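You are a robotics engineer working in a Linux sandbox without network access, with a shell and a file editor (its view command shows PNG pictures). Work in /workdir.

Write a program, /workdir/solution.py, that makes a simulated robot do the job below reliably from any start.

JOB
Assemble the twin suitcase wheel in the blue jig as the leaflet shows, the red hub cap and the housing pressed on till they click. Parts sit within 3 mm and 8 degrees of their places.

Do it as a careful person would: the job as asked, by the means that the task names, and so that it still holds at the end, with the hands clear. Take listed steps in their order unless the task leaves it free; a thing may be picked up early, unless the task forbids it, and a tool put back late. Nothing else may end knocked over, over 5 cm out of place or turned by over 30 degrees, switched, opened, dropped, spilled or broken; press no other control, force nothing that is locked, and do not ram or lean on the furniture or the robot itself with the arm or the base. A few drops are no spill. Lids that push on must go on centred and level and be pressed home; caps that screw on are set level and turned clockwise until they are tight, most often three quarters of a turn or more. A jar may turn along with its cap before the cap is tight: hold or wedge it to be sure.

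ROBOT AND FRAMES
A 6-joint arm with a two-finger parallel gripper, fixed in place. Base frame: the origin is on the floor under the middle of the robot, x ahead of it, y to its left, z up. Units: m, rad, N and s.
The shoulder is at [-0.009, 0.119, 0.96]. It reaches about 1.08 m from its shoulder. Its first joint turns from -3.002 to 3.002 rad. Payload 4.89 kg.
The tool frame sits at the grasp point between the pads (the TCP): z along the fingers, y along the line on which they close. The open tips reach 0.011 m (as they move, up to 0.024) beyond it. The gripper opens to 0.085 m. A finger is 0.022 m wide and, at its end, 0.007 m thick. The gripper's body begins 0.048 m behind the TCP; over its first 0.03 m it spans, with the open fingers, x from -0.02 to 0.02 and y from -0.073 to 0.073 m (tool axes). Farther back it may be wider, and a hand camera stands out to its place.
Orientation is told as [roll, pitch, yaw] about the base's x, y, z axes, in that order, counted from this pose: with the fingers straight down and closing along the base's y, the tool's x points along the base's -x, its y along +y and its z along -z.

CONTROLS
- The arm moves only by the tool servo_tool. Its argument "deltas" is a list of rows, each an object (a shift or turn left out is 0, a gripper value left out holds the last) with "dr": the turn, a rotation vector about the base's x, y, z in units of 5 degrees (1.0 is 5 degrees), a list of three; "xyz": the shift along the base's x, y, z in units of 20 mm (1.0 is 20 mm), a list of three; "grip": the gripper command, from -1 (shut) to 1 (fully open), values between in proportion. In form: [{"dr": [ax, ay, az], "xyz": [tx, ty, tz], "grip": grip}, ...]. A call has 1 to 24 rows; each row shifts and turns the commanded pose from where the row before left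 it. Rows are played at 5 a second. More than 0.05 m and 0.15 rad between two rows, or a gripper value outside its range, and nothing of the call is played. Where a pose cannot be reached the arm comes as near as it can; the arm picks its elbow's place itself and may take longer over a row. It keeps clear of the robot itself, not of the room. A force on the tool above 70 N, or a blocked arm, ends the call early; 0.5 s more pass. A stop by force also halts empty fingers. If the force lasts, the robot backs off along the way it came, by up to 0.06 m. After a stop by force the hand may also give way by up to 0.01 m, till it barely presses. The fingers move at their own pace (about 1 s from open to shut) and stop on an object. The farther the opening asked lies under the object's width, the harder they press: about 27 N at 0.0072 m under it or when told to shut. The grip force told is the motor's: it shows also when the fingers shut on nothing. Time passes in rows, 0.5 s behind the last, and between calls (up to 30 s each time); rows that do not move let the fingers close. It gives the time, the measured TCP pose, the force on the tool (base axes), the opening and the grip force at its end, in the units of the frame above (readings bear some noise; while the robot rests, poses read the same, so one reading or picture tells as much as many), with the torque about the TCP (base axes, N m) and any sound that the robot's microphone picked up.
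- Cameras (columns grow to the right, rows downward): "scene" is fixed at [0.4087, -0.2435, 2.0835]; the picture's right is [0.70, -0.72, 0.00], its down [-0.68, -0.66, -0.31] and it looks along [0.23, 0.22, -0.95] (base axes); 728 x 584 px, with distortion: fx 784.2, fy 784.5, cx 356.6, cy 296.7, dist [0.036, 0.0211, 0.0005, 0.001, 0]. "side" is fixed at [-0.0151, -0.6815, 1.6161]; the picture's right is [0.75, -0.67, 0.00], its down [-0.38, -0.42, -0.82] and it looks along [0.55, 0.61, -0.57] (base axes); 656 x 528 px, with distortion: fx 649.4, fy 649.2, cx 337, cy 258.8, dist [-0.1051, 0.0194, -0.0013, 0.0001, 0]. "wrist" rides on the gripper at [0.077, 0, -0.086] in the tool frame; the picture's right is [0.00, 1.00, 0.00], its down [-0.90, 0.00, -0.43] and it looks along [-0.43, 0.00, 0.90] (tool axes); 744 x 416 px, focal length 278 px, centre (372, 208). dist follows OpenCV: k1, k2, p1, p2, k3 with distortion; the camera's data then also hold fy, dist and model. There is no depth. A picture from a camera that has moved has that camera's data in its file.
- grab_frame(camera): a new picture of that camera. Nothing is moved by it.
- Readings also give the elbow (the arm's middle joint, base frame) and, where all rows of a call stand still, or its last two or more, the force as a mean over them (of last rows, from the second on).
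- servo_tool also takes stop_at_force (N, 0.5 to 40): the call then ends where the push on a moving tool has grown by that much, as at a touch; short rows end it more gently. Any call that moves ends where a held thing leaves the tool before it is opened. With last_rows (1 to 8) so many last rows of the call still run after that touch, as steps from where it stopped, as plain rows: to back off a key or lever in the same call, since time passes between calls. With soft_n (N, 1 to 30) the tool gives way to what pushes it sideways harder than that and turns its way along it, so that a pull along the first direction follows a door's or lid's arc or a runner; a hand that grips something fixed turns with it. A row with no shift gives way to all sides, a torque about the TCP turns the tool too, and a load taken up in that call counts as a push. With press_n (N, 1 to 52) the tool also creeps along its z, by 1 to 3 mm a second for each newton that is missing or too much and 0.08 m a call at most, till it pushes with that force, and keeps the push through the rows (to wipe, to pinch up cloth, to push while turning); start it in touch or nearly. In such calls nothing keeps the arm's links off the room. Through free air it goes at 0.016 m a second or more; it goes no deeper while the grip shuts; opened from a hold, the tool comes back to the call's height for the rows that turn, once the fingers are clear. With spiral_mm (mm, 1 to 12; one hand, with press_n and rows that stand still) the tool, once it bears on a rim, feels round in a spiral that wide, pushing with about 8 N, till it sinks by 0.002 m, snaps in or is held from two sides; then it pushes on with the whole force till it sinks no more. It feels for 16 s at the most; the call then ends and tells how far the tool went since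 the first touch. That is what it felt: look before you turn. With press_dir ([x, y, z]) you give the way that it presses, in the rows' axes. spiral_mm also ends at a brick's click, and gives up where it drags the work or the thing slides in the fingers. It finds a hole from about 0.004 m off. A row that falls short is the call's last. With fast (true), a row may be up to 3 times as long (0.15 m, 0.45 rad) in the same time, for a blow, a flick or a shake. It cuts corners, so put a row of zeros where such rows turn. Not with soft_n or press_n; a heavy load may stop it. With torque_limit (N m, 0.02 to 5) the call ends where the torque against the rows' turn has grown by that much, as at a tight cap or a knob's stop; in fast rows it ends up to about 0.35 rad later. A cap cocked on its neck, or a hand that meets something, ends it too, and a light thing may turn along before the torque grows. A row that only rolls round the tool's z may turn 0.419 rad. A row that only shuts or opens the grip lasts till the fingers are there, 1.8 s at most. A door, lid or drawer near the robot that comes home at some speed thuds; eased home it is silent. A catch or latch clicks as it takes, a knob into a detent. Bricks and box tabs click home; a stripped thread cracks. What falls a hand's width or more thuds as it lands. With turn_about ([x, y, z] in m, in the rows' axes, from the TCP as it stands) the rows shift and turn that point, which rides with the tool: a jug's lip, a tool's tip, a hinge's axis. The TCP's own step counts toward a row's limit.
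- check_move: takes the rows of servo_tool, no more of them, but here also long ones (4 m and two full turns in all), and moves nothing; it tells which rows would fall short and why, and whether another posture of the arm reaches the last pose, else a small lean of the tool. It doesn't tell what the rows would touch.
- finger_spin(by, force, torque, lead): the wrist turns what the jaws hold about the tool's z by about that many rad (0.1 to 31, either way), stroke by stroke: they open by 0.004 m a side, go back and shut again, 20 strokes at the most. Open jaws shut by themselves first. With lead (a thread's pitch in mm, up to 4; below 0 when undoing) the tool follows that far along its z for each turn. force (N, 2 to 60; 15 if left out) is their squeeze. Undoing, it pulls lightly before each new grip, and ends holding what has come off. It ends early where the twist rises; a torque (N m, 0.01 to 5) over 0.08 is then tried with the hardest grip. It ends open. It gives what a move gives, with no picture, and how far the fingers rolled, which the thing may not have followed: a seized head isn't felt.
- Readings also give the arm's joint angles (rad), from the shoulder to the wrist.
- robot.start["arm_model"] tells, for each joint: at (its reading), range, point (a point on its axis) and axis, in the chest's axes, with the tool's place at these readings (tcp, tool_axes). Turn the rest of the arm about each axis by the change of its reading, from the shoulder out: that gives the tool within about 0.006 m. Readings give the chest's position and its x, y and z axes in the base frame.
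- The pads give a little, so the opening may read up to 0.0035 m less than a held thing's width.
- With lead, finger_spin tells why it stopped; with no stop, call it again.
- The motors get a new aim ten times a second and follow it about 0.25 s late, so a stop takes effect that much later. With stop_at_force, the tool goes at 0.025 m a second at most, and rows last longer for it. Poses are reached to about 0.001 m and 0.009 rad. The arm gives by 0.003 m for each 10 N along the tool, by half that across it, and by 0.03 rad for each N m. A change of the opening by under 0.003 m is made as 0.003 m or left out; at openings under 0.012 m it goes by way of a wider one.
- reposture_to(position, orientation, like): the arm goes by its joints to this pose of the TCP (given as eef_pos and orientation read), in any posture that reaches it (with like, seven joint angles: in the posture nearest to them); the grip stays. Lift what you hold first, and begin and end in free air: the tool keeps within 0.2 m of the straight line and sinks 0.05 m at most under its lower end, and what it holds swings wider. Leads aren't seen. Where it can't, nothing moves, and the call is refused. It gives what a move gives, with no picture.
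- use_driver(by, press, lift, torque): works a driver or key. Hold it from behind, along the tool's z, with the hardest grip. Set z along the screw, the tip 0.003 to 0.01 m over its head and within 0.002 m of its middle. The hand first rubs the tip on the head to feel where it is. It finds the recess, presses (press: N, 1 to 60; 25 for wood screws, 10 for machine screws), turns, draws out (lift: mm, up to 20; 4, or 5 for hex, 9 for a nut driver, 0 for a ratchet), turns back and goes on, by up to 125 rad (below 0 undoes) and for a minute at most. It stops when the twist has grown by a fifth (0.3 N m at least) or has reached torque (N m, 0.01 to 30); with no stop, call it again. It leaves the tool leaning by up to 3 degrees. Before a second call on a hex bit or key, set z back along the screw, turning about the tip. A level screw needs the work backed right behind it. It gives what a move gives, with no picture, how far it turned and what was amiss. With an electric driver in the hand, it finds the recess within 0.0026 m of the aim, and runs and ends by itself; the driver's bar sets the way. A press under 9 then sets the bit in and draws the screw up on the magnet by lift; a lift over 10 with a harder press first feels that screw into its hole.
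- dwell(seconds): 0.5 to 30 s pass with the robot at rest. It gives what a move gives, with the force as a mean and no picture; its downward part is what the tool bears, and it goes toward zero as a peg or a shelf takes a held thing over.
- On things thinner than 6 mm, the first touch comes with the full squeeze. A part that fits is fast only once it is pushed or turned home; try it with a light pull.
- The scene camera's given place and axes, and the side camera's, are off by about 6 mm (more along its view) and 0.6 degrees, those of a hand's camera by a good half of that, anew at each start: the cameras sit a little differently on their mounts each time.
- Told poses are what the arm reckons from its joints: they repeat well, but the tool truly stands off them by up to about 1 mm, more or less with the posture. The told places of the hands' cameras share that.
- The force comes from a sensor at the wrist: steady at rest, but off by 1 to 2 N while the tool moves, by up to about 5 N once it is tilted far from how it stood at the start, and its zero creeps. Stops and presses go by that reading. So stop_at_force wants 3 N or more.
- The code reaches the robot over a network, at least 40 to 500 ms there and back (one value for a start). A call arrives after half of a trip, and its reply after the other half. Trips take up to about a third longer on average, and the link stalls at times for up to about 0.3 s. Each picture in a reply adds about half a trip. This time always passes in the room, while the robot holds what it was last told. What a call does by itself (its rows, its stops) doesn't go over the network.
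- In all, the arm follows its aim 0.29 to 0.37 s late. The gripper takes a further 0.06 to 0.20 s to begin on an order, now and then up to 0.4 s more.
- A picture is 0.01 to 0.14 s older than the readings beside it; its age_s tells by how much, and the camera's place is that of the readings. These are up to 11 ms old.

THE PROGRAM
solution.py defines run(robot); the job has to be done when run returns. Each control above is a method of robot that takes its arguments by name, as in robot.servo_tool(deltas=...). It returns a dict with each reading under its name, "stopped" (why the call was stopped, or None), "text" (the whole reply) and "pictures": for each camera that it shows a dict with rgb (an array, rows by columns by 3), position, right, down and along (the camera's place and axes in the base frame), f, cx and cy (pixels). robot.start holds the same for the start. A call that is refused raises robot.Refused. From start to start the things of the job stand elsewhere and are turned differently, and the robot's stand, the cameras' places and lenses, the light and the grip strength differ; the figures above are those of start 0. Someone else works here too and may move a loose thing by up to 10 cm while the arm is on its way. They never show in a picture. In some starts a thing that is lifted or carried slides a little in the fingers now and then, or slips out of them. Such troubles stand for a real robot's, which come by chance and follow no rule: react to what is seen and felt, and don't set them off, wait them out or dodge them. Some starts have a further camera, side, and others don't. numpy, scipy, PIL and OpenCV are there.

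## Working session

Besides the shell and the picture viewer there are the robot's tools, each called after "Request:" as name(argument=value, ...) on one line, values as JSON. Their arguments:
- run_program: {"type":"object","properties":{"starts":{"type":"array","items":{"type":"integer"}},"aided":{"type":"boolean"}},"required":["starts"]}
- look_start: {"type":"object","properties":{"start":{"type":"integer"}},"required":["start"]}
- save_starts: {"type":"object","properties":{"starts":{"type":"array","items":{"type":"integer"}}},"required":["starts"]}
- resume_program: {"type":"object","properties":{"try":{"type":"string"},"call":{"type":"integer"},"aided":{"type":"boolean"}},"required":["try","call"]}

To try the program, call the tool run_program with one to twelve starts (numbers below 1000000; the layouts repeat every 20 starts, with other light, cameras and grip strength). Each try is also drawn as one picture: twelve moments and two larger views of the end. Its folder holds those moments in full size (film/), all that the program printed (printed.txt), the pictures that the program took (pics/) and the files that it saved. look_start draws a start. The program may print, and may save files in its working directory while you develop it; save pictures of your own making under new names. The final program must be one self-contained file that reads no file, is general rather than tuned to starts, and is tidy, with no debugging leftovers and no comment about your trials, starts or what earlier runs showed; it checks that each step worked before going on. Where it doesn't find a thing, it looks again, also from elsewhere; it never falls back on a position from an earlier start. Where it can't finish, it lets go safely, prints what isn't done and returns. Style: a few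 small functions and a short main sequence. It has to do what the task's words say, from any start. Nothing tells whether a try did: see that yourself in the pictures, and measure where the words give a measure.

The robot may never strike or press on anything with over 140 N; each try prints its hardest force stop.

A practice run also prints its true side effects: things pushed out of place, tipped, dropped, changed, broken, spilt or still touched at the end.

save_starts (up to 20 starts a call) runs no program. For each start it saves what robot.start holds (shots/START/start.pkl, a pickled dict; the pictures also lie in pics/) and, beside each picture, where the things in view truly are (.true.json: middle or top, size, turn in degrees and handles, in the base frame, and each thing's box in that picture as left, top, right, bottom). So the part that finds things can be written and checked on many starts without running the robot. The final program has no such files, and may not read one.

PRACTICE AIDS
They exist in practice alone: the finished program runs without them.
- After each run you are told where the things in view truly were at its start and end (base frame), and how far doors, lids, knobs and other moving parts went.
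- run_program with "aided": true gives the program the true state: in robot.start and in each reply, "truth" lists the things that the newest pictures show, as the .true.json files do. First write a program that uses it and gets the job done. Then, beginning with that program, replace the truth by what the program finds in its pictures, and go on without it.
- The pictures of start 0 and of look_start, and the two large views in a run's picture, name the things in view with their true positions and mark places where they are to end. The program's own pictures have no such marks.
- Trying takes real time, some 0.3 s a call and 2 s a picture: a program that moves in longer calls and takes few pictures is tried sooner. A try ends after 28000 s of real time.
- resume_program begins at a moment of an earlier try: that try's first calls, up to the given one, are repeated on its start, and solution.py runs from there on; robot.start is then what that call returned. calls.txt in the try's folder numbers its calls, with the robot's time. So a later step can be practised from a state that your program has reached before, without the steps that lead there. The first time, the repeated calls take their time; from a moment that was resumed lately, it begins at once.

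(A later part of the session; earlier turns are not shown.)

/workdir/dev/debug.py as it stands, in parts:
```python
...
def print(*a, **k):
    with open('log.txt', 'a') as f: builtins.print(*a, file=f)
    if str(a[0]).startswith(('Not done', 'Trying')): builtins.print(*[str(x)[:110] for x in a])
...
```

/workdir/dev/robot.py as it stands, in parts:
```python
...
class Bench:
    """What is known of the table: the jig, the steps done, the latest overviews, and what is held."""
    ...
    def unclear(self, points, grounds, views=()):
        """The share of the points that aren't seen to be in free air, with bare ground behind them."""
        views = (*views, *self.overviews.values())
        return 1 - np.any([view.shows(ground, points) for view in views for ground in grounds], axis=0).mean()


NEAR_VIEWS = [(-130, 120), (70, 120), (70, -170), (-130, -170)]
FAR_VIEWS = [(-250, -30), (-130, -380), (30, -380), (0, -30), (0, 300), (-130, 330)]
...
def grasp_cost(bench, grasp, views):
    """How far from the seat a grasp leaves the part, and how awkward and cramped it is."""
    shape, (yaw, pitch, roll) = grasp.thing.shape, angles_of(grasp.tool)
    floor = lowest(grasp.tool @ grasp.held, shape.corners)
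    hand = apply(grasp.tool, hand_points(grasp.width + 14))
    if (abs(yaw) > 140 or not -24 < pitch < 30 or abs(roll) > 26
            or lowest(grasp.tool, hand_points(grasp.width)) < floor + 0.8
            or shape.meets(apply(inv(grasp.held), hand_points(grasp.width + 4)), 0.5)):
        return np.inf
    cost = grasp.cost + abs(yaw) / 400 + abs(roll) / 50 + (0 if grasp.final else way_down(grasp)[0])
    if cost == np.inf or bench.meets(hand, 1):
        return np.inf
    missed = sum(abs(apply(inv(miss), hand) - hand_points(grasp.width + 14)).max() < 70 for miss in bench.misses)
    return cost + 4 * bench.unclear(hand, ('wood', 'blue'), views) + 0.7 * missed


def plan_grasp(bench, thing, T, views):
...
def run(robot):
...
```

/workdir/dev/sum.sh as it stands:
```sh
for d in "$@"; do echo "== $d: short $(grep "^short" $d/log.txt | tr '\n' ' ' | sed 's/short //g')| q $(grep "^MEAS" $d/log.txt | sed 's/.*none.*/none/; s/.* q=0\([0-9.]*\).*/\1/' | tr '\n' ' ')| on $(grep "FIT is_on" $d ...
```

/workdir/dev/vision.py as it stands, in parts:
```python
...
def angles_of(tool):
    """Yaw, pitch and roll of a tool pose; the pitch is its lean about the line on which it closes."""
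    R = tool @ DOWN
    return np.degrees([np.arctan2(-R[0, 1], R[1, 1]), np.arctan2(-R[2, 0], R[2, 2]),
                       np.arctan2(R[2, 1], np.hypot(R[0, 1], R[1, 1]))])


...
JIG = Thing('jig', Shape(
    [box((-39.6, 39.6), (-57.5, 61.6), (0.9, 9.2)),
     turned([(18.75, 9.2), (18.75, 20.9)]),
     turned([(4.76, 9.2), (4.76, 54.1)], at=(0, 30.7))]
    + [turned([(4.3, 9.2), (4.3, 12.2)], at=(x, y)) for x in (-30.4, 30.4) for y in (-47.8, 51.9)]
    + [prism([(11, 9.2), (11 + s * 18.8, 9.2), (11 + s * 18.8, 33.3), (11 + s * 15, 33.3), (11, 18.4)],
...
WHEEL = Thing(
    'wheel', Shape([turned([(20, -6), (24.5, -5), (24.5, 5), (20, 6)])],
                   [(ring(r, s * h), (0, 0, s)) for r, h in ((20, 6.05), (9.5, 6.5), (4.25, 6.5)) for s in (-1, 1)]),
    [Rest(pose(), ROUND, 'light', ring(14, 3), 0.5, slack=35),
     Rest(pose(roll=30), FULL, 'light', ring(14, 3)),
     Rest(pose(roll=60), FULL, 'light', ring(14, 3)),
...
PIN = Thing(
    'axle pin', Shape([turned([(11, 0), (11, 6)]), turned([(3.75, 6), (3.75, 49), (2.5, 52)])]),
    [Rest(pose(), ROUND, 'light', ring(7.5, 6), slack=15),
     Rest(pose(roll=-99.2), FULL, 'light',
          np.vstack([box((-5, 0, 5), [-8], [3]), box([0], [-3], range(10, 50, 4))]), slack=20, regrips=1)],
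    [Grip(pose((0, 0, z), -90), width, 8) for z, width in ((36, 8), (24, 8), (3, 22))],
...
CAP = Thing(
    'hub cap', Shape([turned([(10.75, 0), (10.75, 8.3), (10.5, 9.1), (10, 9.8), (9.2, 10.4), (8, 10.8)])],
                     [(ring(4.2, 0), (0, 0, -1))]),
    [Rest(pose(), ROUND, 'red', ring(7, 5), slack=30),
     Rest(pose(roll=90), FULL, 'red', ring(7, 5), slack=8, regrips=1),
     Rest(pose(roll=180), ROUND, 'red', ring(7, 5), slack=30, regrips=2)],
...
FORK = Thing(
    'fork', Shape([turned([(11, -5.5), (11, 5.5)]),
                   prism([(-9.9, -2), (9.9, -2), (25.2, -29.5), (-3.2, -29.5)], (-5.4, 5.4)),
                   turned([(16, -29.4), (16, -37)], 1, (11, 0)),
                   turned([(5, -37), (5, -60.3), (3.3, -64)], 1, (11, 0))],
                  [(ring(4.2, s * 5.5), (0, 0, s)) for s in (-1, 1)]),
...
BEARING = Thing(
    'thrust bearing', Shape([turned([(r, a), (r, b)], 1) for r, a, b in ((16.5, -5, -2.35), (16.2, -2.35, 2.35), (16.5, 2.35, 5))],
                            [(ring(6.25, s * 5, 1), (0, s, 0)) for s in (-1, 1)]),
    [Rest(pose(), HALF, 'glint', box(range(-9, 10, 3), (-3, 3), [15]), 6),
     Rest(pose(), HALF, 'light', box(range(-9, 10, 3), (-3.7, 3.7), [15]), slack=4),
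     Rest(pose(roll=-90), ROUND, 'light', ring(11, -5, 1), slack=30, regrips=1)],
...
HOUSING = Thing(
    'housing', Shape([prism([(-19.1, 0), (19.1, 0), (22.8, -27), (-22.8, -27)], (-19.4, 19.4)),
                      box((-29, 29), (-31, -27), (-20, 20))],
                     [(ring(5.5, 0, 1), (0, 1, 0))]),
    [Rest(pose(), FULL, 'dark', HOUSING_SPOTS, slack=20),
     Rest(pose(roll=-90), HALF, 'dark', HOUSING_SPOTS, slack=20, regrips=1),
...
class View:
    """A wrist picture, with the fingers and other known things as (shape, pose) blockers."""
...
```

Request:
run_program(starts=[141,142,143,144,145,146,147,148])

```text
start 141: the program ran to its end; ended at 731 s after 423 calls; force stops 0; side effects: none; picture: runs/023_start141/film.png
truly, at the start (base frame, m): axle pin middle [0.596, 0.167, 0.766], turned 38.0 degrees; suitcase wheel middle [0.719, 0.128, 0.746], turned 6.0 degrees; suitcase wheel middle [0.569, 0.089, 0.746], turned 79.0 degrees; wheel fork middle [0.797, -0.203, 0.768], turned 7.0 degrees; thrust bearing middle [0.715, -0.209, 0.763], turned 7.0 degrees; hub cap middle [0.625, 0.007, 0.746], turned 117.0 degrees; wheel housing middle [0.598, -0.073, 0.76], turned -20.0 degrees
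truly, at the end (base frame, m): axle pin middle [0.72, 0.011, 0.782], turned -51.0 degrees; suitcase wheel middle [0.72, 0.011, 0.794], turned -93.0 degrees; suitcase wheel middle [0.72, 0.011, 0.769], turned -10.0 degrees; wheel fork middle [0.728, -0.016, 0.781], turned 0.0 degrees; thrust bearing middle [0.731, -0.032, 0.781], turned 175.0 degrees; hub cap middle [0.72, 0.011, 0.807], turned 28.0 degrees; wheel housing middle [0.731, -0.053, 0.781], turned 0.0 degrees; fork rest middle [0.755, -0.203, 0.751], turned -83.0 degrees; leaflet middle [1.038, 0.07, 0.873], turned -97.0 degrees
truly, parts that move: white card box inner wall turns from 90 (shut) to 0 (open) degrees: -0 at the start, -0 to -0 on the way, -0 at the end
Trying again: stopped in row 5: the held thing left the tool; the commanded pose is now the measured one
Trying again: stopped in row 5: the held thing left the tool; the commanded pose is now the measured one

start 142: the program ran to its end; ended at 606 s after 302 calls; force stops 0; side effects: none; picture: runs/023_start142/film.png
truly, at the start (base frame, m): axle pin middle [0.569, 0.015, 0.766], turned 17.0 degrees; suitcase wheel middle [0.883, 0.072, 0.746], turned 0.0 degrees; suitcase wheel middle [0.636, 0.228, 0.746], turned 5.0 degrees; wheel fork middle [0.832, -0.087, 0.768], turned -6.0 degrees; thrust bearing middle [0.752, -0.073, 0.763], turned -6.0 degrees; hub cap middle [0.905, -0.064, 0.746], turned 28.0 degrees; wheel housing middle [0.633, -0.035, 0.76], turned -17.0 degrees; fork rest middle [0.792, -0.077, 0.751], turned -96.0 degrees
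truly, at the end (base frame, m): axle pin middle [0.77, 0.111, 0.782], turned -103.0 degrees; suitcase wheel middle [0.77, 0.111, 0.769], turned -90.0 degrees; suitcase wheel middle [0.77, 0.111, 0.794], turned -86.0 degrees; wheel fork middle [0.778, 0.084, 0.781], turned 0.0 degrees; thrust bearing middle [0.781, 0.069, 0.781], turned -180.0 degrees; hub cap middle [0.77, 0.111, 0.807], turned -62.0 degrees; wheel housing middle [0.781, 0.048, 0.781], turned 0.0 degrees; fork rest middle [0.792, -0.077, 0.751], turned -96.0 degrees; leaflet middle [1.056, 0.186, 0.873], turned -85.0 degrees

start 143: the program ran to its end; ended at 613 s after 328 calls; force stops 0; side effects: none; picture: runs/023_start143/film.png
truly, at the start (base frame, m): axle pin middle [0.495, 0.051, 0.766], turned 99.0 degrees; suitcase wheel middle [0.599, 0.246, 0.746], turned 8.0 degrees; suitcase wheel middle [0.8, 0.266, 0.746], turned -143.0 degrees; wheel fork middle [0.799, -0.132, 0.768], turned 14.0 degrees; thrust bearing middle [0.719, -0.147, 0.763], turned 14.0 degrees; hub cap middle [0.819, 0.0, 0.746], turned 30.0 degrees; wheel housing middle [0.573, -0.009, 0.76], turned 12.0 degrees; fork rest middle [0.758, -0.137, 0.751], turned -76.0 degrees
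truly, at the end (base frame, m): axle pin middle [0.72, 0.061, 0.782], turned 55.0 degrees; suitcase wheel middle [0.72, 0.061, 0.794], turned -84.0 degrees; suitcase wheel middle [0.72, 0.061, 0.769], turned 129.0 degrees; wheel fork middle [0.728, 0.034, 0.781], turned 0.0 degrees; thrust bearing middle [0.731, 0.019, 0.781], turned 0.0 degrees; hub cap middle [0.72, 0.061, 0.807], turned -59.0 degrees; wheel housing middle [0.731, -0.002, 0.781], turned 0.0 degrees; fork rest middle [0.758, -0.137, 0.751], turned -76.0 degrees; leaflet middle [0.986, 0.027, 0.873], turned -92.0 degrees
truly, parts that move: white card box inner wall turns from 90 (shut) to 0 (open) degrees: -0 at the start, -0 to -0 on the way, -0 at the end; stapler arm turns from 0 (shut) to 9 (open) degrees: -0 at the start, -0 to -0 on the way, -0 at the end

start 144: the program ran to its end; ended at 728 s after 393 calls; force stops 0; side effects: none; picture: runs/023_start144/film.png
truly, at the start (base frame, m): axle pin middle [0.612, -0.022, 0.766], turned -154.0 degrees; suitcase wheel middle [0.83, -0.046, 0.746], turned -28.0 degrees; suitcase wheel middle [0.771, 0.193, 0.746], turned -134.0 degrees; wheel fork middle [0.774, -0.174, 0.768], turned 0.0 degrees; thrust bearing middle [0.692, -0.169, 0.763], turned 0.0 degrees; hub cap middle [0.835, 0.036, 0.746], turned 44.0 degrees; wheel housing middle [0.717, -0.264, 0.76], turned -16.0 degrees; fork rest middle [0.732, -0.169, 0.751], turned -90.0 degrees
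truly, at the end (base frame, m): axle pin middle [0.72, 0.011, 0.782], turned 116.0 degrees; suitcase wheel middle [0.72, 0.011, 0.794], turned -163.0 degrees; suitcase wheel middle [0.72, 0.011, 0.769], turned 135.0 degrees; wheel fork middle [0.728, -0.016, 0.781], turned 0.0 degrees; thrust bearing middle [0.731, -0.032, 0.781], turned -180.0 degrees; hub cap middle [0.72, 0.011, 0.807], turned -46.0 degrees; wheel housing middle [0.731, -0.053, 0.781], turned 0.0 degrees; fork rest middle [0.732, -0.169, 0.751], turned -90.0 degrees; leaflet middle [1.016, -0.066, 0.873], turned -90.0 degrees
truly, parts that move: white card box inner wall turns from 90 (shut) to 0 (open) degrees: -0 at the start, -0 to -0 on the way, -0 at the end; stapler arm turns from 0 (shut) to 9 (open) degrees: -0 at the start, -0 to -0 on the way, -0 at the end; white card box wall top turns from 90 (shut) to 0 (open) degrees: -0 at the start, -0 to -0 on the way, -0 at the end
Trying again: the wheel has moved or was missed
Trying again: stopped in row 6: the held thing left the tool; the commanded pose is now the measured one

start 145: the program ran to its end; ended at 564 s after 314 calls; force stops 0; side effects: none; picture: runs/023_start145/film.png
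truly, at the start (base frame, m): axle pin middle [0.691, 0.291, 0.766], turned -128.0 degrees; suitcase wheel middle [0.565, 0.298, 0.746], turned -19.0 degrees; suitcase wheel middle [0.837, 0.225, 0.746], turned 158.0 degrees; wheel fork middle [0.765, -0.037, 0.768], turned 11.0 degrees; thrust bearing middle [0.684, -0.047, 0.763], turned 11.0 degrees; hub cap middle [0.772, 0.052, 0.746], turned 160.0 degrees; wheel housing middle [0.556, 0.098, 0.76], turned 28.0 degrees; fork rest middle [0.724, -0.04, 0.751], turned -79.0 degrees
truly, at the end (base frame, m): axle pin middle [0.72, 0.161, 0.782], turned 141.0 degrees; suitcase wheel middle [0.72, 0.16, 0.769], turned -109.0 degrees; suitcase wheel middle [0.72, 0.161, 0.794], turned 68.0 degrees; wheel fork middle [0.728, 0.134, 0.781], turned 0.0 degrees; thrust bearing middle [0.731, 0.118, 0.781], turned 0.0 degrees; hub cap middle [0.72, 0.161, 0.807], turned 70.0 degrees; wheel housing middle [0.731, 0.097, 0.781], turned 0.0 degrees; fork rest middle [0.724, -0.04, 0.751], turned -79.0 degrees; leaflet middle [1.034, 0.222, 0.873], turned -82.0 degrees
truly, parts that move: stapler arm turns from 0 (shut) to 9 (open) degrees: -0 at the start, -0 to -0 on the way, -0 at the end

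start 146: the program ran to its end; ended at 1187 s after 625 calls; force stops 0; side effects: none; picture: runs/023_start146/film.png
truly, at the start (base frame, m): axle pin middle [0.684, 0.187, 0.766], turned 143.0 degrees; suitcase wheel middle [0.512, 0.131, 0.746], turned -83.0 degrees; suitcase wheel middle [0.761, 0.126, 0.746], turned -138.0 degrees; wheel fork middle [0.747, -0.187, 0.768], turned -27.0 degrees; thrust bearing middle [0.677, -0.146, 0.763], turned -27.0 degrees; hub cap middle [0.795, 0.27, 0.746], turned 134.0 degrees; wheel housing middle [0.554, -0.099, 0.76], turned 20.0 degrees; fork rest middle [0.713, -0.164, 0.751], turned -117.0 degrees
truly, at the end (base frame, m): axle pin middle [0.67, 0.061, 0.782], turned 56.0 degrees; suitcase wheel middle [0.67, 0.06, 0.794], turned -169.0 degrees; suitcase wheel middle [0.67, 0.061, 0.769], turned 133.0 degrees; wheel fork middle [0.678, 0.034, 0.781], turned 0.0 degrees; thrust bearing middle [0.681, 0.018, 0.781], turned 180.0 degrees; hub cap middle [0.67, 0.061, 0.807], turned 61.0 degrees; wheel housing middle [0.681, -0.003, 0.781], turned 0.0 degrees; fork rest middle [0.714, -0.165, 0.751], turned -117.0 degrees; leaflet middle [0.975, 0.097, 0.873], turned -100.0 degrees
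truly, parts that move: stapler arm turns from 0 (shut) to 9 (open) degrees: -0 at the start, -0 to -0 on the way, -0 at the end; white card box inner wall turns from 90 (shut) to 0 (open) degrees: -0 at the start, -0 to -0 on the way, -0 at the end; white card box wall top turns from 90 (shut) to 0 (open) degrees: -0 at the start, -0 to -0 on the way, -0 at the end
Trying again: the hub cap has moved or was missed
Trying again: stopped in row 5: the held thing left the tool; the commanded pose is now the measured one
Trying again: stopped in row 6: the held thing left the tool; the commanded pose is now the measured one
Trying again: the thrust bearing has moved or was missed
Trying again: the thrust bearing has moved or was missed
Trying again: the thrust bearing has moved or was missed
Trying again: the thrust bearing has moved or was missed

start 147: the program ran to its end; ended at 719 s after 347 calls; force stops 0; side effects: none; picture: runs/023_start147/film.png
truly, at the start (base frame, m): axle pin middle [0.795, 0.031, 0.766], turned 110.0 degrees; suitcase wheel middle [0.751, 0.246, 0.746], turned -58.0 degrees; suitcase wheel middle [0.494, 0.107, 0.746], turned -10.0 degrees; wheel fork middle [0.735, -0.089, 0.768], turned -1.0 degrees; thrust bearing middle [0.654, -0.082, 0.763], turned -1.0 degrees; hub cap middle [0.6, -0.212, 0.746], turned 16.0 degrees; wheel housing middle [0.539, -0.117, 0.76], turned 2.0 degrees; roll of webbing middle [0.54, 0.555, 0.75], turned -90.0 degrees; fork rest middle [0.694, -0.083, 0.751], turned -91.0 degrees; packet of rings middle [0.665, 0.55, 0.75], turned 4.0 degrees
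truly, at the end (base frame, m): axle pin middle [0.67, 0.111, 0.782], turned 19.0 degrees; suitcase wheel middle [0.67, 0.111, 0.794], turned -136.0 degrees; suitcase wheel middle [0.67, 0.11, 0.769], turned -54.0 degrees; wheel fork middle [0.678, 0.084, 0.781], turned 0.0 degrees; thrust bearing middle [0.681, 0.068, 0.781], turned 0.0 degrees; hub cap middle [0.67, 0.111, 0.807], turned -81.0 degrees; wheel housing middle [0.681, 0.047, 0.781], turned 0.0 degrees; fork rest middle [0.694, -0.083, 0.751], turned -91.0 degrees; leaflet middle [0.967, 0.201, 0.873], turned -95.0 degrees
truly, parts that move: stapler arm turns from 0 (shut) to 9 (open) degrees: -0 at the start, -0 to -0 on the way, -0 at the end
Trying again: the hub cap has moved or was missed

start 148: the program ran to its end; ended at 613 s after 355 calls; force stops 0; side effects: none; picture: runs/023_start148/film.png
truly, at the start (base frame, m): axle pin middle [0.799, -0.059, 0.766], turned 102.0 degrees; suitcase wheel middle [0.667, 0.097, 0.746], turned 117.0 degrees; suitcase wheel middle [0.714, -0.14, 0.746], turned 142.0 degrees; wheel fork middle [0.784, -0.286, 0.768], turned -15.0 degrees; thrust bearing middle [0.706, -0.26, 0.763], turned -15.0 degrees; hub cap middle [0.488, -0.187, 0.746], turned -166.0 degrees; wheel housing middle [0.569, -0.107, 0.76], turned 28.0 degrees; roll of webbing middle [0.54, 0.405, 0.75], turned -90.0 degrees; packet of rings middle [0.665, 0.4, 0.75], turned 4.0 degrees
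truly, at the end (base frame, m): axle pin middle [0.67, -0.039, 0.782], turned 28.0 degrees; suitcase wheel middle [0.67, -0.039, 0.794], turned 27.0 degrees; suitcase wheel middle [0.67, -0.039, 0.769], turned 52.0 degrees; wheel fork middle [0.678, -0.066, 0.781], turned 0.0 degrees; thrust bearing middle [0.681, -0.081, 0.781], turned -180.0 degrees; hub cap middle [0.67, -0.039, 0.807], turned 59.0 degrees; wheel housing middle [0.681, -0.102, 0.781], turned 0.0 degrees; fork rest middle [0.745, -0.271, 0.751], turned -105.0 degrees; leaflet middle [0.952, -0.001, 0.873], turned -91.0 degrees
truly, parts that move: stapler arm turns from 0 (shut) to 9 (open) degrees: -0 at the start, -0 to -0 on the way, -0 at the end; white card box inner wall turns from 90 (shut) to 0 (open) degrees: -0 at the start, -0 to -0 on the way, -0 at the end
Trying again: stopped in row 4: the held thing left the tool; the commanded pose is now the measured one
```

```bash
cd /workdir && sh dev/sum.sh runs/023_*
```

```text
== runs/023_start141: short -0.3 0.1 -0.6 0.2 0.9 -0.6 0.3 | q .84 .90 .68 .91 .90 MEAS v53 hub cap q=1.00 c=[625.3   5.9 746.9] ypr=[ 0. -0. -0.]  low=0.2 13s .79 .70 .77 .82 | on .88 .88 .61 .62 .23 .22 .30 .20 .14 .18 .72 .96 1.00 1.00 .32 .10 .21 .27 .43 .19 .92 .73 | snap press:27 put_on:6 | Done
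  do #165 put_on  t=291.0 p=[720.1  86.5 860.3] a=[-31.3  -0.1  -0.2] w=7.4 ['heard: thud', 'stopped in row 5: the held thing left the tool']
Trying again: stopped in row 5: the held thing left the tool; the commanded pose is now the measured one
  do #292 lift  t=504.4 p=[ 715.8 -214.3  871.6] a=[-82.5  -0.   -0.1] w=0.0 ['stopped in row 5: the held thing left the tool']
Trying again: stopped in row 5: the held thing left the tool; the commanded pose is now the measured one
== runs/023_start142: short 0.0 0.2 0.0 0.1 1.1 -0.7 0.6 | q .90 .94 .73 .93 .99 .84 .84 | on .92 .89 .67 .75 .95 .99 .95 .77 | snap press:27 put_on:6 | Done
== runs/023_start143: short 0.5 0.2 -0.4 0.8 1.8 -0.7 -2.3 | q .83 .94 .69 .93 .97 .82 .79 | on .90 .89 .69 .72 .86 .95 .92 .72 | snap press:27 put_on:6 | Done
SLID q=0.56 [-0.5 -0.1 -2.8] [ 0.   4.7 -0.1]
== runs/023_start144: short 0.1 0.2 0.3 0.2 1.6 -0.7 0.5 | q .91 .96 .74 .97 .96 MEAS v53 hub cap q=1.00 c=[835.1  36.2 747.5] ypr=[ 0.  0. -0.]  low=0.9 14s .87 .80 .82 | on .94 .90 .75 .75 .22 .23 .22 .21 .17 .16 .73 .94 1.00 .62 .85 .51 .86 .12 .10 .17 .19 .18 .16 .79 | snap press:27 put_on:6 | Done
Trying again: the wheel has moved or was missed
  do #330 put_on  t=616.6 p=[ 728.2 -117.1  870.8] a=[-94.   -0.1   0.1] w=0.0 ['stopped in row 6: the held thing left the tool']
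Trying again: stopped in row 6: the held thing left the tool; the commanded pose is now the measured one
== runs/023_start145: short 0.0 0.1 0.1 -0.2 1.0 -0.2 0.4 | q .89 .98 .73 .97 .97 .83 .87 | on .92 .88 .76 .77 .88 .94 .95 .83 | snap press:27 put_on:6 | Done
== runs/023_start146: short 0.2 0.4 -0.1 0.6 1.3 -0.8 0.3 | q .90 .96 .74 .96 MEAS v41 hub cap q=1.00 c=[794.2 270.3 747. ] ypr=[-0. -0. -0.]  low=0.8 14s MEAS v53 hub cap q=1.00 c=[863.2 241.6 746.7] ypr=[0. 0. 0.]  low=0.6 4s .86 .79 .73 .71 .70 .70 .73 .82 .84 | on .90 .90 .72 .88 .81 .60 .72 .58 .37 .61 .53 .86 .95 .96 .39 .14 .21 .17 .28 .15 .98 .21 .12 .29 .17 .30 .18 .94 .20 .11 .21 .17 .27 .16 .98 .39 .14 .19 .17 .21 .17 .96 .36 .14 .19 .17 .29 .18 .99 .36 .13 .22 .21 .25 .14 .97 .77 | snap press:27 put_on:6 | Done
Trying again: the hub cap has moved or was missed
  do #287 lift  t=544.2 p=[ 678.7 -140.9  870.3] a=[62.8  0.1  0.2] w=0.0 ['stopped in row 5: the held thing left the tool']
Trying again: stopped in row 5: the held thing left the tool; the commanded pose is now the measured one
  do #332 lift  t=633.1 p=[713.1 -97.2 870.7] a=[ 60.2 -20.1  -0.3] w=0.0 ['stopped in row 6: the held thing left the tool']
Trying again: stopped in row 6: the held thing left the tool; the commanded pose is now the measured one
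Trying again: the thrust bearing has moved or was missed
Trying again: the thrust bearing has moved or was missed
Trying again: the thrust bearing has moved or was missed
Trying again: the thrust bearing has moved or was missed
== runs/023_start147: short -0.1 0.1 0.3 0.5 1.3 -0.6 0.7 | q .84 .83 .64 .87 MEAS v41 hub cap q=1.00 c=[ 600.6 -212.5  747.4] ypr=[0. 0. 0.]  low=0.5 12s .99 .80 .68 | on .84 .70 .62 .69 .70 .43 .50 .58 .33 .52 .51 .96 .96 .92 .62 | snap press:27 put_on:6 | Done
Trying again: the hub cap has moved or was missed
== runs/023_start148: short 0.0 0.1 -0.3 0.1 3.2 -0.9 0.2 | q .91 .97 .74 .96 MEAS v41 hub cap q=1.00 c=[ 488.3 -187.4  746.4] ypr=[ 0.  0. -0.]  low=0.2 4s .85 .86 .85 | on .87 .90 .74 .76 1.00 .98 .95 .94 .13 .11 .14 .12 .18 .15 .79 | snap press:27 put_on:6 | Done
SLID q=0.98 [ 0.6 -0.5 -1.8] [ 0.  5. -0.]
  do #290 put_on  t=509.6 p=[ 671.4 -123.4  870.3] a=[-87.4   0.3  -0.2] w=5.5 ['heard: thud', 'stopped in row 4: the held thing left the tool']
Trying again: stopped in row 4: the held thing left the tool; the commanded pose is now the measured one
```

```bash
cd /workdir && for r in 141 144 146 148; do echo == $r; grep -B4 "^Trying again: stopped" runs/023_start$r/log.txt | cut -c1-210; done
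```

```text
== 141
  do #162 pick {'grip': 0} t=286.2 p=[720.2 127.2 764.5] a=[-0.  -0.  -0.5] F=[0.2, -0.3, 0.2] w=49.5 
  mv #163 lift  t=287.7 p=[719.7 127.2 779.8] a=[ 0.   0.1 -0.5] F=[-0.3, 0.1, -0.7] w=49.5 
  mv #164 lift  t=289.6 p=[719.9 127.  859.3] a=[ 0.   0.2 -0.2] F=[-0.7, 0.2, 0.4] w=49.5 
  do #165 put_on  t=291.0 p=[720.1  86.5 860.3] a=[-31.3  -0.1  -0.2] F=[0.0, -0.6, 0.2] w=7.4 ['heard: thud', 'stopped in row 5: the held thing left the tool']
Trying again: stopped in row 5: the held thing left the tool; the commanded pose is now the measured one
--
  do #289 pick {'stop_at_force': 6} t=500.0 p=[ 716.1 -214.2  782.3] a=[-82.5  -0.2   0.1] F=[0.6, -0.3, -0.1] w=47.2 
  do #290 pick {'grip': 0} t=501.3 p=[ 716.1 -214.2  782.5] a=[-82.5  -0.2   0.1] F=[0.1, -0.7, 0.2] w=33.1 
  mv #291 lift  t=502.8 p=[ 715.9 -214.1  797.7] a=[-82.5  -0.2   0.1] F=[0.4, -0.3, -0.7] w=33.1 
  do #292 lift  t=504.4 p=[ 715.8 -214.3  871.6] a=[-82.5  -0.   -0.1] F=[-0.3, 0.2, -1.2] w=0.0 ['stopped in row 5: the held thing left the tool']
Trying again: stopped in row 5: the held thing left the tool; the commanded pose is now the measured one
== 144
  do #327 pick {'grip': 0} t=611.0 p=[ 716.9 -263.   775.3] a=[-105.8   -0.     0.2] F=[0.5, -0.5, 0.7] w=45.1 
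  mv #328 lift  t=612.6 p=[ 716.9 -262.9  790.2] a=[-105.8   -0.     0.3] F=[0.3, -0.1, -0.3] w=45.1 
  mv #329 lift  t=614.6 p=[ 717.  -263.3  870.7] a=[-105.8   -0.     0.2] F=[0.7, -0.4, -0.5] w=45.1 
  do #330 put_on  t=616.6 p=[ 728.2 -117.1  870.8] a=[-94.   -0.1   0.1] F=[1.0, -0.8, 0.7] w=0.0 ['stopped in row 6: the held thing left the tool']
Trying again: stopped in row 6: the held thing left the tool; the commanded pose is now the measured one
== 146
  do #284 pick {'stop_at_force': 6} t=539.1 p=[ 679.  -141.1  781.4] a=[62.8 -0.3  0.1] F=[-0.3, -0.2, -0.3] w=47.3 
  do #285 pick {'grip': 0} t=540.7 p=[ 679.  -141.2  781.7] a=[62.8  0.1  0.2] F=[-0.4, -0.4, 0.1] w=33.1 
  mv #286 lift  t=542.3 p=[ 678.9 -141.   797. ] a=[62.8  0.1  0.2] F=[0.1, 0.0, -1.1] w=33.1 
  do #287 lift  t=544.2 p=[ 678.7 -140.9  870.3] a=[62.8  0.1  0.2] F=[0.1, -0.6, -0.7] w=0.0 ['stopped in row 5: the held thing left the tool']
Trying again: stopped in row 5: the held thing left the tool; the commanded pose is now the measured one
--
  do #329 pick {'stop_at_force': 6} t=628.0 p=[713.6 -97.6 770.6] a=[ 60.2 -20.1  -0.5] F=[0.4, -0.6, 0.3] w=47.3 
  do #330 pick {'grip': 0} t=629.6 p=[713.4 -97.5 770.7] a=[ 60.2 -20.2  -0.3] F=[0.5, -0.2, 0.3] w=34.0 
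  mv #331 lift  t=631.3 p=[713.4 -97.6 785. ] a=[ 60.2 -20.1  -0.3] F=[0.1, -0.5, -1.0] w=34.0 
  do #332 lift  t=633.1 p=[713.1 -97.2 870.7] a=[ 60.2 -20.1  -0.3] F=[0.0, -0.6, -0.9] w=0.0 ['stopped in row 6: the held thing left the tool']
Trying again: stopped in row 6: the held thing left the tool; the commanded pose is now the measured one
== 148
  do #287 pick {'grip': 0} t=504.9 p=[ 568.7 -106.5  775.1] a=[-62.5   0.2  -0. ] F=[0.7, 0.2, 3.2] w=45.5 
  mv #288 lift  t=506.4 p=[ 568.2 -106.1  790. ] a=[-62.5   0.2  -0. ] F=[0.0, -0.8, -0.9] w=45.5 
  mv #289 lift  t=508.2 p=[ 567.9 -105.9  870.1] a=[-62.5   0.2  -0. ] F=[-0.1, -0.3, -0.5] w=45.5 
  do #290 put_on  t=509.6 p=[ 671.4 -123.4  870.3] a=[-87.4   0.3  -0.2] F=[0.3, -0.6, -0.1] w=5.5 ['heard: thud', 'stopped in row 4: the held thing left the tool']
Trying again: stopped in row 4: the held thing left the tool; the commanded pose is now the measured one
```

```bash
cd /workdir && awk '/#287 lift/{p=1} p' runs/023_start146/log.txt | grep -v "mv #\|FIT is_on\|look_from\|release" | cut -c1-190 | sed 's/  */ /g' | head -60
```

```text
 do #287 lift t=544.2 p=[ 678.7 -140.9 870.3] a=[62.8 0.1 0.2] F=[0.1, -0.6, -0.7] w=0.0 ['stopped in row 5: the held thing left the tool']
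Trying again: stopped in row 5: the held thing left the tool; the commanded pose is now the measured one
MEAS v73 thrust bearing q=0.79 c=[716.7 -91.8 752.5] ypr=[151. 151. -66.] low=0.6 12s
PLAN [ 60. -20. -0.] w 33 cost 1.45 down 1.15 [-0. 46. 0.] off 0.00 3s
 do #325 pick {'grip': 47} t=621.9 p=[ 703.6 -113.1 851.8] a=[ 60.2 -20.1 -0.5] F=[0.3, -0.5, -0.8] w=47.3 
FIT pick v74 thrust bearing q=0.58 moved=[-0.3 -0.8 0.5][-0. -0. -0.] c=[717. -91.8 751.5] ypr=[-29. 179. 66.] 
 do #329 pick {'stop_at_force': 6} t=628.0 p=[713.6 -97.6 770.6] a=[ 60.2 -20.1 -0.5] F=[0.4, -0.6, 0.3] w=47.3 
 do #330 pick {'grip': 0} t=629.6 p=[713.4 -97.5 770.7] a=[ 60.2 -20.2 -0.3] F=[0.5, -0.2, 0.3] w=34.0 
 do #332 lift t=633.1 p=[713.1 -97.2 870.7] a=[ 60.2 -20.1 -0.3] F=[0.0, -0.6, -0.9] w=0.0 ['stopped in row 6: the held thing left the tool']
Trying again: stopped in row 6: the held thing left the tool; the commanded pose is now the measured one
MEAS v85 thrust bearing q=0.73 c=[719.1 -87.6 746.5] ypr=[-27. -27. -90.] low=0.8 12s
PLAN [ 0. -20. 0.] w 33 cost 1.70 down 1.23 [-0. 70. -0.] off 0.40 2s
 do #370 pick {'grip': 47} t=708.3 p=[694.7 -88. 850.1] a=[ -0.1 -20.3 0. ] F=[-0.5, -0.1, -0.6] w=47.3 
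FIT pick v86 thrust bearing q=0.83 moved=[-0. 1.2 -0.9][ 0. -0. -0.] c=[720. -87.6 745.3] ypr=[ 73. -17. -90.] 
 do #374 pick {'stop_at_force': 6} t=714.3 p=[712.6 -87.9 775.5] a=[ -0.1 -20. 0. ] F=[0.2, -0.6, 0.5] w=47.3 ['stopped in row 12: FS']
Trying again: the thrust bearing has moved or was missed
MEAS v97 thrust bearing q=0.71 c=[719.4 -87.6 746.1] ypr=[ 12. 12. -90.] low=0.5 11s
PLAN [-30. -20. 0.] w 33 cost 1.81 down 1.23 [ 0. 70. -0.] off 0.40 3s
 do #412 pick {'grip': 47} t=787.6 p=[698.7 -75.8 850.1] a=[-29.8 -20. -0.1] F=[-0.1, 0.0, 0.4] w=47.3 
 do #414 pick {'stop_at_force': 6} t=791.9 p=[713.3 -83.5 775.5] a=[-29.9 -19.9 -0.2] F=[-0.2, -0.1, 1.1] w=47.3 ['stopped in row 11: FS']
Trying again: the thrust bearing has moved or was missed
MEAS v108 thrust bearing q=0.70 c=[719.2 -87.5 746.4] ypr=[ 16. 16. -90.] low=0.7 8s
PLAN [ 30. -20. 0.] w 33 cost 1.81 down 1.23 [-0. 70. -0.] off 0.40 2s
 do #452 pick {'grip': 47} t=863.5 p=[ 698.2 -100.2 850.6] a=[ 29.8 -20. -0.2] F=[0.6, -0.3, -0.7] w=47.3 
 do #454 pick {'stop_at_force': 6} t=867.8 p=[712.9 -91.9 775.2] a=[ 29.8 -20. -0.3] F=[0.3, -0.3, -0.4] w=47.3 ['stopped in row 11: FS']
Trying again: the thrust bearing has moved or was missed
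MEAS v119 thrust bearing q=0.70 c=[719.1 -87.5 746.2] ypr=[ 74. 74. -90.] low=0.5 9s
PLAN [-60. -20. -0.] w 33 cost 1.85 down 1.23 [-0. 70. -0.] off 0.40 2s
 do #492 pick {'grip': 47} t=937.6 p=[707.1 -67. 850.4] a=[-60.3 -20. 0.1] F=[-0.5, 0.5, -0.1] w=47.3 
 do #494 pick {'stop_at_force': 6} t=942.0 p=[715.3 -82. 774.5] a=[-59.8 -20. 0.1] F=[0.2, 0.1, 0.6] w=47.3 ['stopped in row 11: FS']
Trying again: the thrust bearing has moved or was missed
MEAS v130 thrust bearing q=0.73 c=[719. -87.4 746.4] ypr=[-70. -70. -90.] low=0.8 8s
PLAN [ 60. -20. -0.] w 33 cost 1.89 down 1.23 [ 0. 70. -0.] off 0.40 2s
 do #532 pick {'grip': 47} t=1015.0 p=[ 708.8 -107.9 849.9] a=[ 60.1 -19.8 0. ] F=[0.1, -0.1, -0.5] w=47.3 
 do #537 pick {'stop_at_force': 6} t=1022.1 p=[716.6 -91.3 768. ] a=[ 60.1 -20.2 -0.1] F=[0.7, -1.0, -0.4] w=47.3 
 do #538 pick {'grip': 0} t=1023.5 p=[716.6 -91.1 768.2] a=[ 59.7 -19.8 0. ] F=[0.3, -1.0, -0.8] w=34.0 
 chk every row is in reach
 do #545 lay_down {'stop_at_force': 5} t=1041.1 p=[555.1 89.1 771.2] a=[-90. 69.9 -0.5] F=[1.4, -0.7, -1.8] w=33.6 
 do #546 lay_down {'stop_at_force': 4} t=1043.5 p=[555. 89.2 761.7] a=[-90. 69.9 -0.5] F=[1.9, -0.4, -1.6] w=33.6 ['stopped in row 7: FS']
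MEAS v133 thrust bearing q=0.82 c=[556.7 112.1 758. ] ypr=[-1. -0. 0.] low=0.9 3s
PLAN [-91. 0. 0.] w 33 cost 0.26 final 0s
 do #563 pick {'grip': 47} t=1075.5 p=[556.2 106.9 861. ] a=[-91.2 0.1 -0.2] F=[0.3, -0.3, -0.3] w=47.3 
FIT pick v134 thrust bearing q=0.83 moved=[0.3 0.5 0.8][ 0. -0. 0.] c=[556.9 112.6 758.8] ypr=[-1. -0. 0.] 
 do #568 pick {'stop_at_force': 6} t=1082.2 p=[556.7 107.5 777. ] a=[-91.2 -0.2 0.2] F=[0.4, -0.2, 0.1] w=47.3 
 do #569 pick {'grip': 0} t=1083.8 p=[556.6 107.5 777. ] a=[-91.2 -0.2 0.2] F=[0.3, -0.2, 0.0] w=33.1 
FIT in_hand v135 thrust bearing q=0.76 moved=[0.3 0.2 0.2][-0. -0.1 -0.1] c=[680.7 -14.3 806.7] ypr=[ 0. 0. -0.] 
FIT in_hand v136 thrust bearing q=0.77 moved=[0. 0.1 0.1][ 0. -0. 0.1] c=[681.5 -15. 781.1] ypr=[-0. 0. -0.] 
 do #583 put_on {'stop_at_force': 6} t=1106.5 p=[680.8 14.2 801.1] a=[-90.1 -0. 0.4] F=[0.8, -1.4, -0.2] w=33.1 ['stopped in row 18: FS']
short -0.8
MEAS v140 housing q=0.84 c=[554.7 -98.9 761. ] ypr=[20. 0. 1.] low=0.0 13s
PLAN [-70. 1. -0.] w 45 cost 0.29 final 0s
 do #601 pick {'grip': 59} t=1148.6 p=[554.7 -97.7 860. ] a=[-70.2 0.4 -0.4] F=[0.3, 0.2, 0.3] w=59.2 
FIT pick v141 housing q=0.83 moved=[-0.1 -0.3 -0.6][ 0. -0. 0.] c=[554.7 -99.2 760.4] ypr=[20. 0. 1.] 
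 do #605 pick {'stop_at_force': 6} t=1154.7 p=[554.9 -97.7 774.7] a=[-70.2 0.4 -0.4] F=[0.8, 0.2, -0.4] w=59.2 
 do #606 pick {'grip': 0} t=1156.7 p=[555.1 -97.8 774.7] a=[-70.2 0.4 -0.4] F=[0.7, 0.1, 0.2] w=45.6 
FIT in_hand v142 housing q=0.71 moved=[0.2 0.1 0.2][-0. -0. -0.3] c=[681. -25.9 806. ] ypr=[ 0. -0. 0.] 
FIT in_hand v143 housing q=0.72 moved=[-0. 0.1 0.1][-0. -0. -0.] c=[681.5 -25.1 781.9] ypr=[ 0. -0. 0.] 
 do #617 put_on {'stop_at_force': 6} t=1174.8 p=[681.1 -1.7 796.2] a=[-90.3 -0.1 -0.5] F=[0.7, -1.2, -0.4] w=45.6 ['heard: snap', 'stopped in row 13: FS']
short 0.3
Done: all parts are on, and the hub cap and the housing clicked.
```

```bash
cd /workdir && python dev/ov.py 146:84,146:85,146:86 130 100 2
```

```text
(no output)
```

View /workdir/view/a.png

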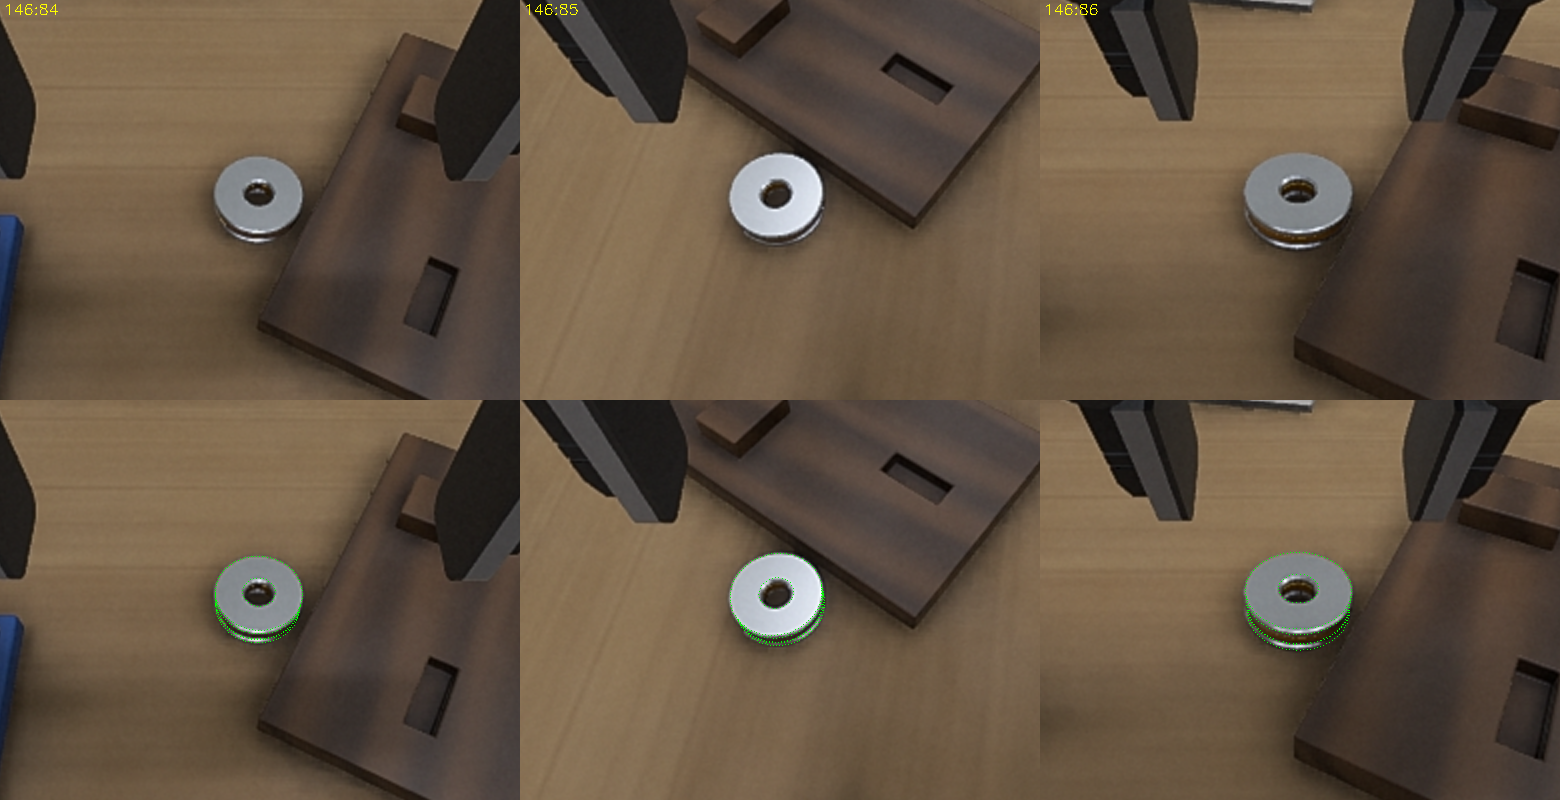

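```bash
cd /workdir && cat dev/t_plan.py | head -40; sed -n 1,18p dev/ov.py
```

```text
"""how often the planner finds no grasp for parts lying close to the jig"""
import sys,time; sys.path.insert(0,'/workdir')
src=open('dev/vision.py').read()+open('dev/robot.py').read(); exec(src)
from multiprocessing import Pool
np.set_printoptions(precision=0,suppress=True,linewidth=200)
def one(a):
    k,seed=a; rng=np.random.default_rng(seed); th=STEPS[k].thing
    b=Bench(None); b.fixed=[(JIG.shape,b.jig)]+[(s.thing.shape,s.seat(b.jig)[0]) for s in STEPS[:k]]; b.unclear=lambda *a:0
    rests=[r for r in th.rests if r.slack]; i=rng.integers(len(rests)); rest=rests[i]; yaw=rng.uniform(-180,180); d=rng.uniform(0,2*np.pi); gap=rng.uniform(0,12)
    for r in range(40,200):
        T=b.jig@pose((r*np.cos(d),r*np.sin(d),-rest.raised),yaw)@lying(th.shape,rest)
        if not b.meets(apply(T,th.shape.points),gap): break
    try: g=plan_grasp(b,th,T,[]); return th.name,i,grasp_cost(b,g,[]),None
    except Trouble: return th.name,i,np.inf,(T[:2,3]-b.jig[:2,3],round(yaw),round(gap))
if __name__=='__main__':
    t0=time.time()
    with Pool(2) as p: res=p.map(one,[(k,s) for k in (0,3,2,4,5,6) for s in range(40)])
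    for key in sorted({r[:2] for r in res}):
        rs=[r for r in res if r[:2]==key]; print(*key,f'fail {sum(r[2]==np.inf for r in rs)}/{len(rs)}')
    print(time.time()-t0)
"""ov.py RUN n[,n..] [half_w half_h scale cx cy] : crops with the fits drawn on a copy below"""
import sys, pickle, cv2, numpy as np, glob
sys.path.insert(0,'/workdir/dev')
from vision import *
import vision
TH={t.name:t for t in vars(vision).values() if isinstance(t,Thing)}
def load(run,n):
    pic,tool,w,table,mount,bl,truth=pickle.load(open(f'{run}/v{n:03d}.pkl','rb'))
    if pic['rgb'].ndim<3: pic['rgb']=cv2.imdecode(pic['rgb'],1)
    v=View(pic,tool,w,table,mount,[(TH[k].shape,T) for k,T in bl]); v.truth=truth; v.width=w; v.n=n; return v
def crop(v,items,c,hw,hh,sc):
    im=cv2.resize(np.ascontiguousarray(v.rgb[...,::-1]),None,fx=sc,fy=sc,interpolation=cv2.INTER_CUBIC)
    for k,(sh,T) in enumerate(items):
        for u,w in (v.edges(sh,T)[1]+0.5)*sc-0.5: cv2.circle(im,(int(round(u)),int(round(w))),0 if sc<4 else 1,[(0,255,0),(255,0,255),(0,255,255)][k%3],-1)
    im=np.pad(im,((hh*sc,)*2,(hw*sc,)*2,(0,0))); u,w=int(np.clip(c[0],0,743)*sc),int(np.clip(c[1],0,415)*sc)
    return im[w:w+2*hh*sc,u:u+2*hw*sc][::-1,::-1].copy()
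if __name__=='__main__':
    cols=[]; hw,hh,sc=map(int,sys.argv[2:5]) if len(sys.argv)>2 else (70,60,3)
```

```bash
cd /workdir && cat > dev/t_tips.py <<'EOF'
"""share of low fingertip points that are not seen over bare table, for the grasps that were really planned"""
import sys,glob,pickle; sys.path.insert(0,'/workdir')
exec(open('dev/vision.py').read()+open('dev/robot.py').read())
from multiprocessing import Pool
np.set_printoptions(precision=0,suppress=True,linewidth=200); cv2.setNumThreads(1)
TH={t.name:t for t in (JIG,PIN,WHEEL,FORK,CAP,BEARING,HOUSING)}
def load(run,n):
    pic,tool,w,table,mount,bl,truth=pickle.load(open(f'{run}/v{n:03d}.pkl','rb'))
    pic['rgb']=cv2.imdecode(pic['rgb'],1); return View(pic,tool,w,table,mount,[(TH[k].shape,T) for k,T in bl])
def one(run):
    m=[f for f in pickle.load(open(run+'/fits.pkl','rb')) if f[0]=='measure']; out=[]
    for a in zip(m[::3],m[1::3],m[2::3]):
        vs=[load(run,f[1]) for f in a]; th=TH[a[0][2]]; T=a[0][3]
        b=Bench(None); b.fixed=vs[0].blockers[1:]; b.jig=b.fixed[0][1]
        try: g=plan_grasp(b,th,T,vs)
        except Trouble: out.append(f'{th.name[-4:]}:none'); continue
        ang=angles_of(g.tool)
        out.append(f"{th.name[-4:]}{a[-1][1]}:{grasp_cost(b,g,vs):.2f}"+('' if g.final and abs(ang[0])<1 else f"@{ang[0]:.0f}")+('' if g.final else '*'))
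    return run[-3:]+' '+' '.join(out)
if __name__=='__main__':
    with Pool(2) as p:
        for r in p.map(one,sorted(sum((glob.glob(a) for a in sys.argv[1:]),[]))): print(r)
EOF
python dev/t_tips.py 'runs/023_*' runs/021_start121
python - <<'EOF'
p='/workdir/dev/robot.py'; s=open(p).read()
a="""    return cost + 4 * bench.unclear(hand, ('wood', 'blue'), views) + 0.7 * missed
"""
b="""    cramped = bench.unclear(hand, ('wood', 'blue'), views)
    if (low := hand[:, 2] < bench.z + BOARD).any():
        cramped += bench.unclear(hand[low], ('table', 'blue'), views) / 2
    return cost + 4 * cramped + 0.7 * missed
"""
assert a in s; s=s.replace(a,b)
s=s.replace("NEAR_VIEWS = [","BOARD = 13  # the height of the dark board, and of a wheel that lies flat\nNEAR_VIEWS = [")
open(p,'w').write(s)
EOF
echo; python dev/t_tips.py 'runs/023_*' runs/021_start121
```

```text
121  pin13:0.93  pin26:2.61@10*  pin38:2.65@12*  pin50:2.64@12*  pin53:2.37@90*  pin57:0.89 fork65:1.28@-83 fork74:1.27@-48  cap82:0.64  cap101:3.35@-38*  cap119:3.31@-38*  cap136:2.48@62*  cap154:2.82@-26*  cap172:2.52@50* ring179:1.14@-83 ring188:1.17@95 sing196:1.38@-110 sing209:2.24@22* sing213:1.75@-0* sing217:1.38@-140
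141  pin13:0.89@15 heel20:0.50 fork27:1.06@-82 heel34:0.57 heel46:0.64  cap53:0.71 ring61:1.06@-82 ring73:2.23@0* ring77:0.78@41 sing84:1.42@-110
142  pin13:1.08@30 heel20:0.68 fork27:1.31@-96 heel34:0.61  cap41:0.68 ring49:1.03@84 sing56:1.23@-107
143  pin13:1.04@-45 heel20:0.68 fork27:1.55@-75 heel34:0.61  cap41:0.79@15 ring49:1.19@-76 sing56:1.05@-78
144  pin13:0.93 heel20:0.64 fork27:1.44@-90 heel34:0.82@15 heel46:0.89  cap53:0.71 ring61:1.26@-90 sing68:1.41@-106 sing80:1.66@-105
145  pin13:0.82 heel20:0.50 fork27:1.13@-79 heel34:0.75  cap41:0.61 ring49:0.98@-79 sing56:0.98@-62
146  pin13:0.93 heel20:0.79 fork27:1.44@-117 heel34:0.71  cap41:0.75  cap53:0.89 ring61:1.12@63 ring73:2.07@32* ring85:2.16@0* ring97:2.13@-0* ring108:2.13@0* ring119:2.13@-0* ring130:2.13@0* ring133:1.05@-91 sing140:0.97@-70
147  pin13:1.11@-15 heel20:0.72@-45 fork27:1.30@-91 heel34:0.79  cap41:0.79  cap53:0.75@-15 ring61:1.19@89 sing68:1.08@-88
148  pin13:0.96 heel20:0.71 fork27:1.33@-105 heel34:0.71  cap41:0.75@-15 ring49:1.08@75 sing56:0.98@-63 sing68:1.29@-102

121  pin13:0.93  pin26:2.70@10*  pin38:2.85@12*  pin50:2.71@12*  pin53:2.53@90*  pin57:0.89 fork65:1.28@-83 fork74:1.60@-48  cap82:0.64  cap101:4.51@-38*  cap119:4.41@-38*  cap136:2.48@62*  cap154:2.82@-26*  cap172:2.52@50* ring179:1.14@-83 ring188:1.17@95 sing196:1.38@-110 sing209:2.75@22* sing213:1.75@-0* sing217:1.38@-140
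141  pin13:0.89@15 heel20:0.50 fork27:1.06@-82 heel34:0.57 heel46:0.64  cap53:0.71 ring61:1.06@-82 ring73:2.23@0* ring77:0.78@41 sing84:1.42@-110
142  pin13:1.08@30 heel20:0.68 fork27:1.31@-96 heel34:0.61  cap41:0.68 ring49:1.03@84 sing56:1.23@-107
143  pin13:1.04@-45 heel20:0.68 fork27:1.55@-75 heel34:0.61  cap41:0.79@15 ring49:1.19@-76 sing56:1.05@-78
144  pin13:0.93 heel20:0.64 fork27:1.44@-90 heel34:1.11@-15 heel46:0.89  cap53:0.71 ring61:1.26@-90 sing68:1.41@-106 sing80:1.66@-105
145  pin13:0.82 heel20:0.50 fork27:1.13@-79 heel34:0.75  cap41:0.72@-45 ring49:0.98@-79 sing56:0.98@-62
146  pin13:0.93 heel20:0.79 fork27:1.44@-117 heel34:0.71  cap41:0.75  cap53:0.89 ring61:1.12@63 ring73:2.15@32* ring85:2.49@60* ring97:2.49@60* ring108:2.53@60* ring119:2.53@60* ring130:2.53@60* ring133:1.05@-91 sing140:0.97@-70
147  pin13:1.11@-15 heel20:0.72@-45 fork27:1.30@-91 heel34:0.79  cap41:0.79  cap53:0.75@-15 ring61:1.19@89 sing68:1.08@-88
148  pin13:0.96 heel20:0.75@15 fork27:1.33@-105 heel34:0.71  cap41:0.75@-15 ring49:1.08@75 sing56:0.98@-63 sing68:1.29@-102
```

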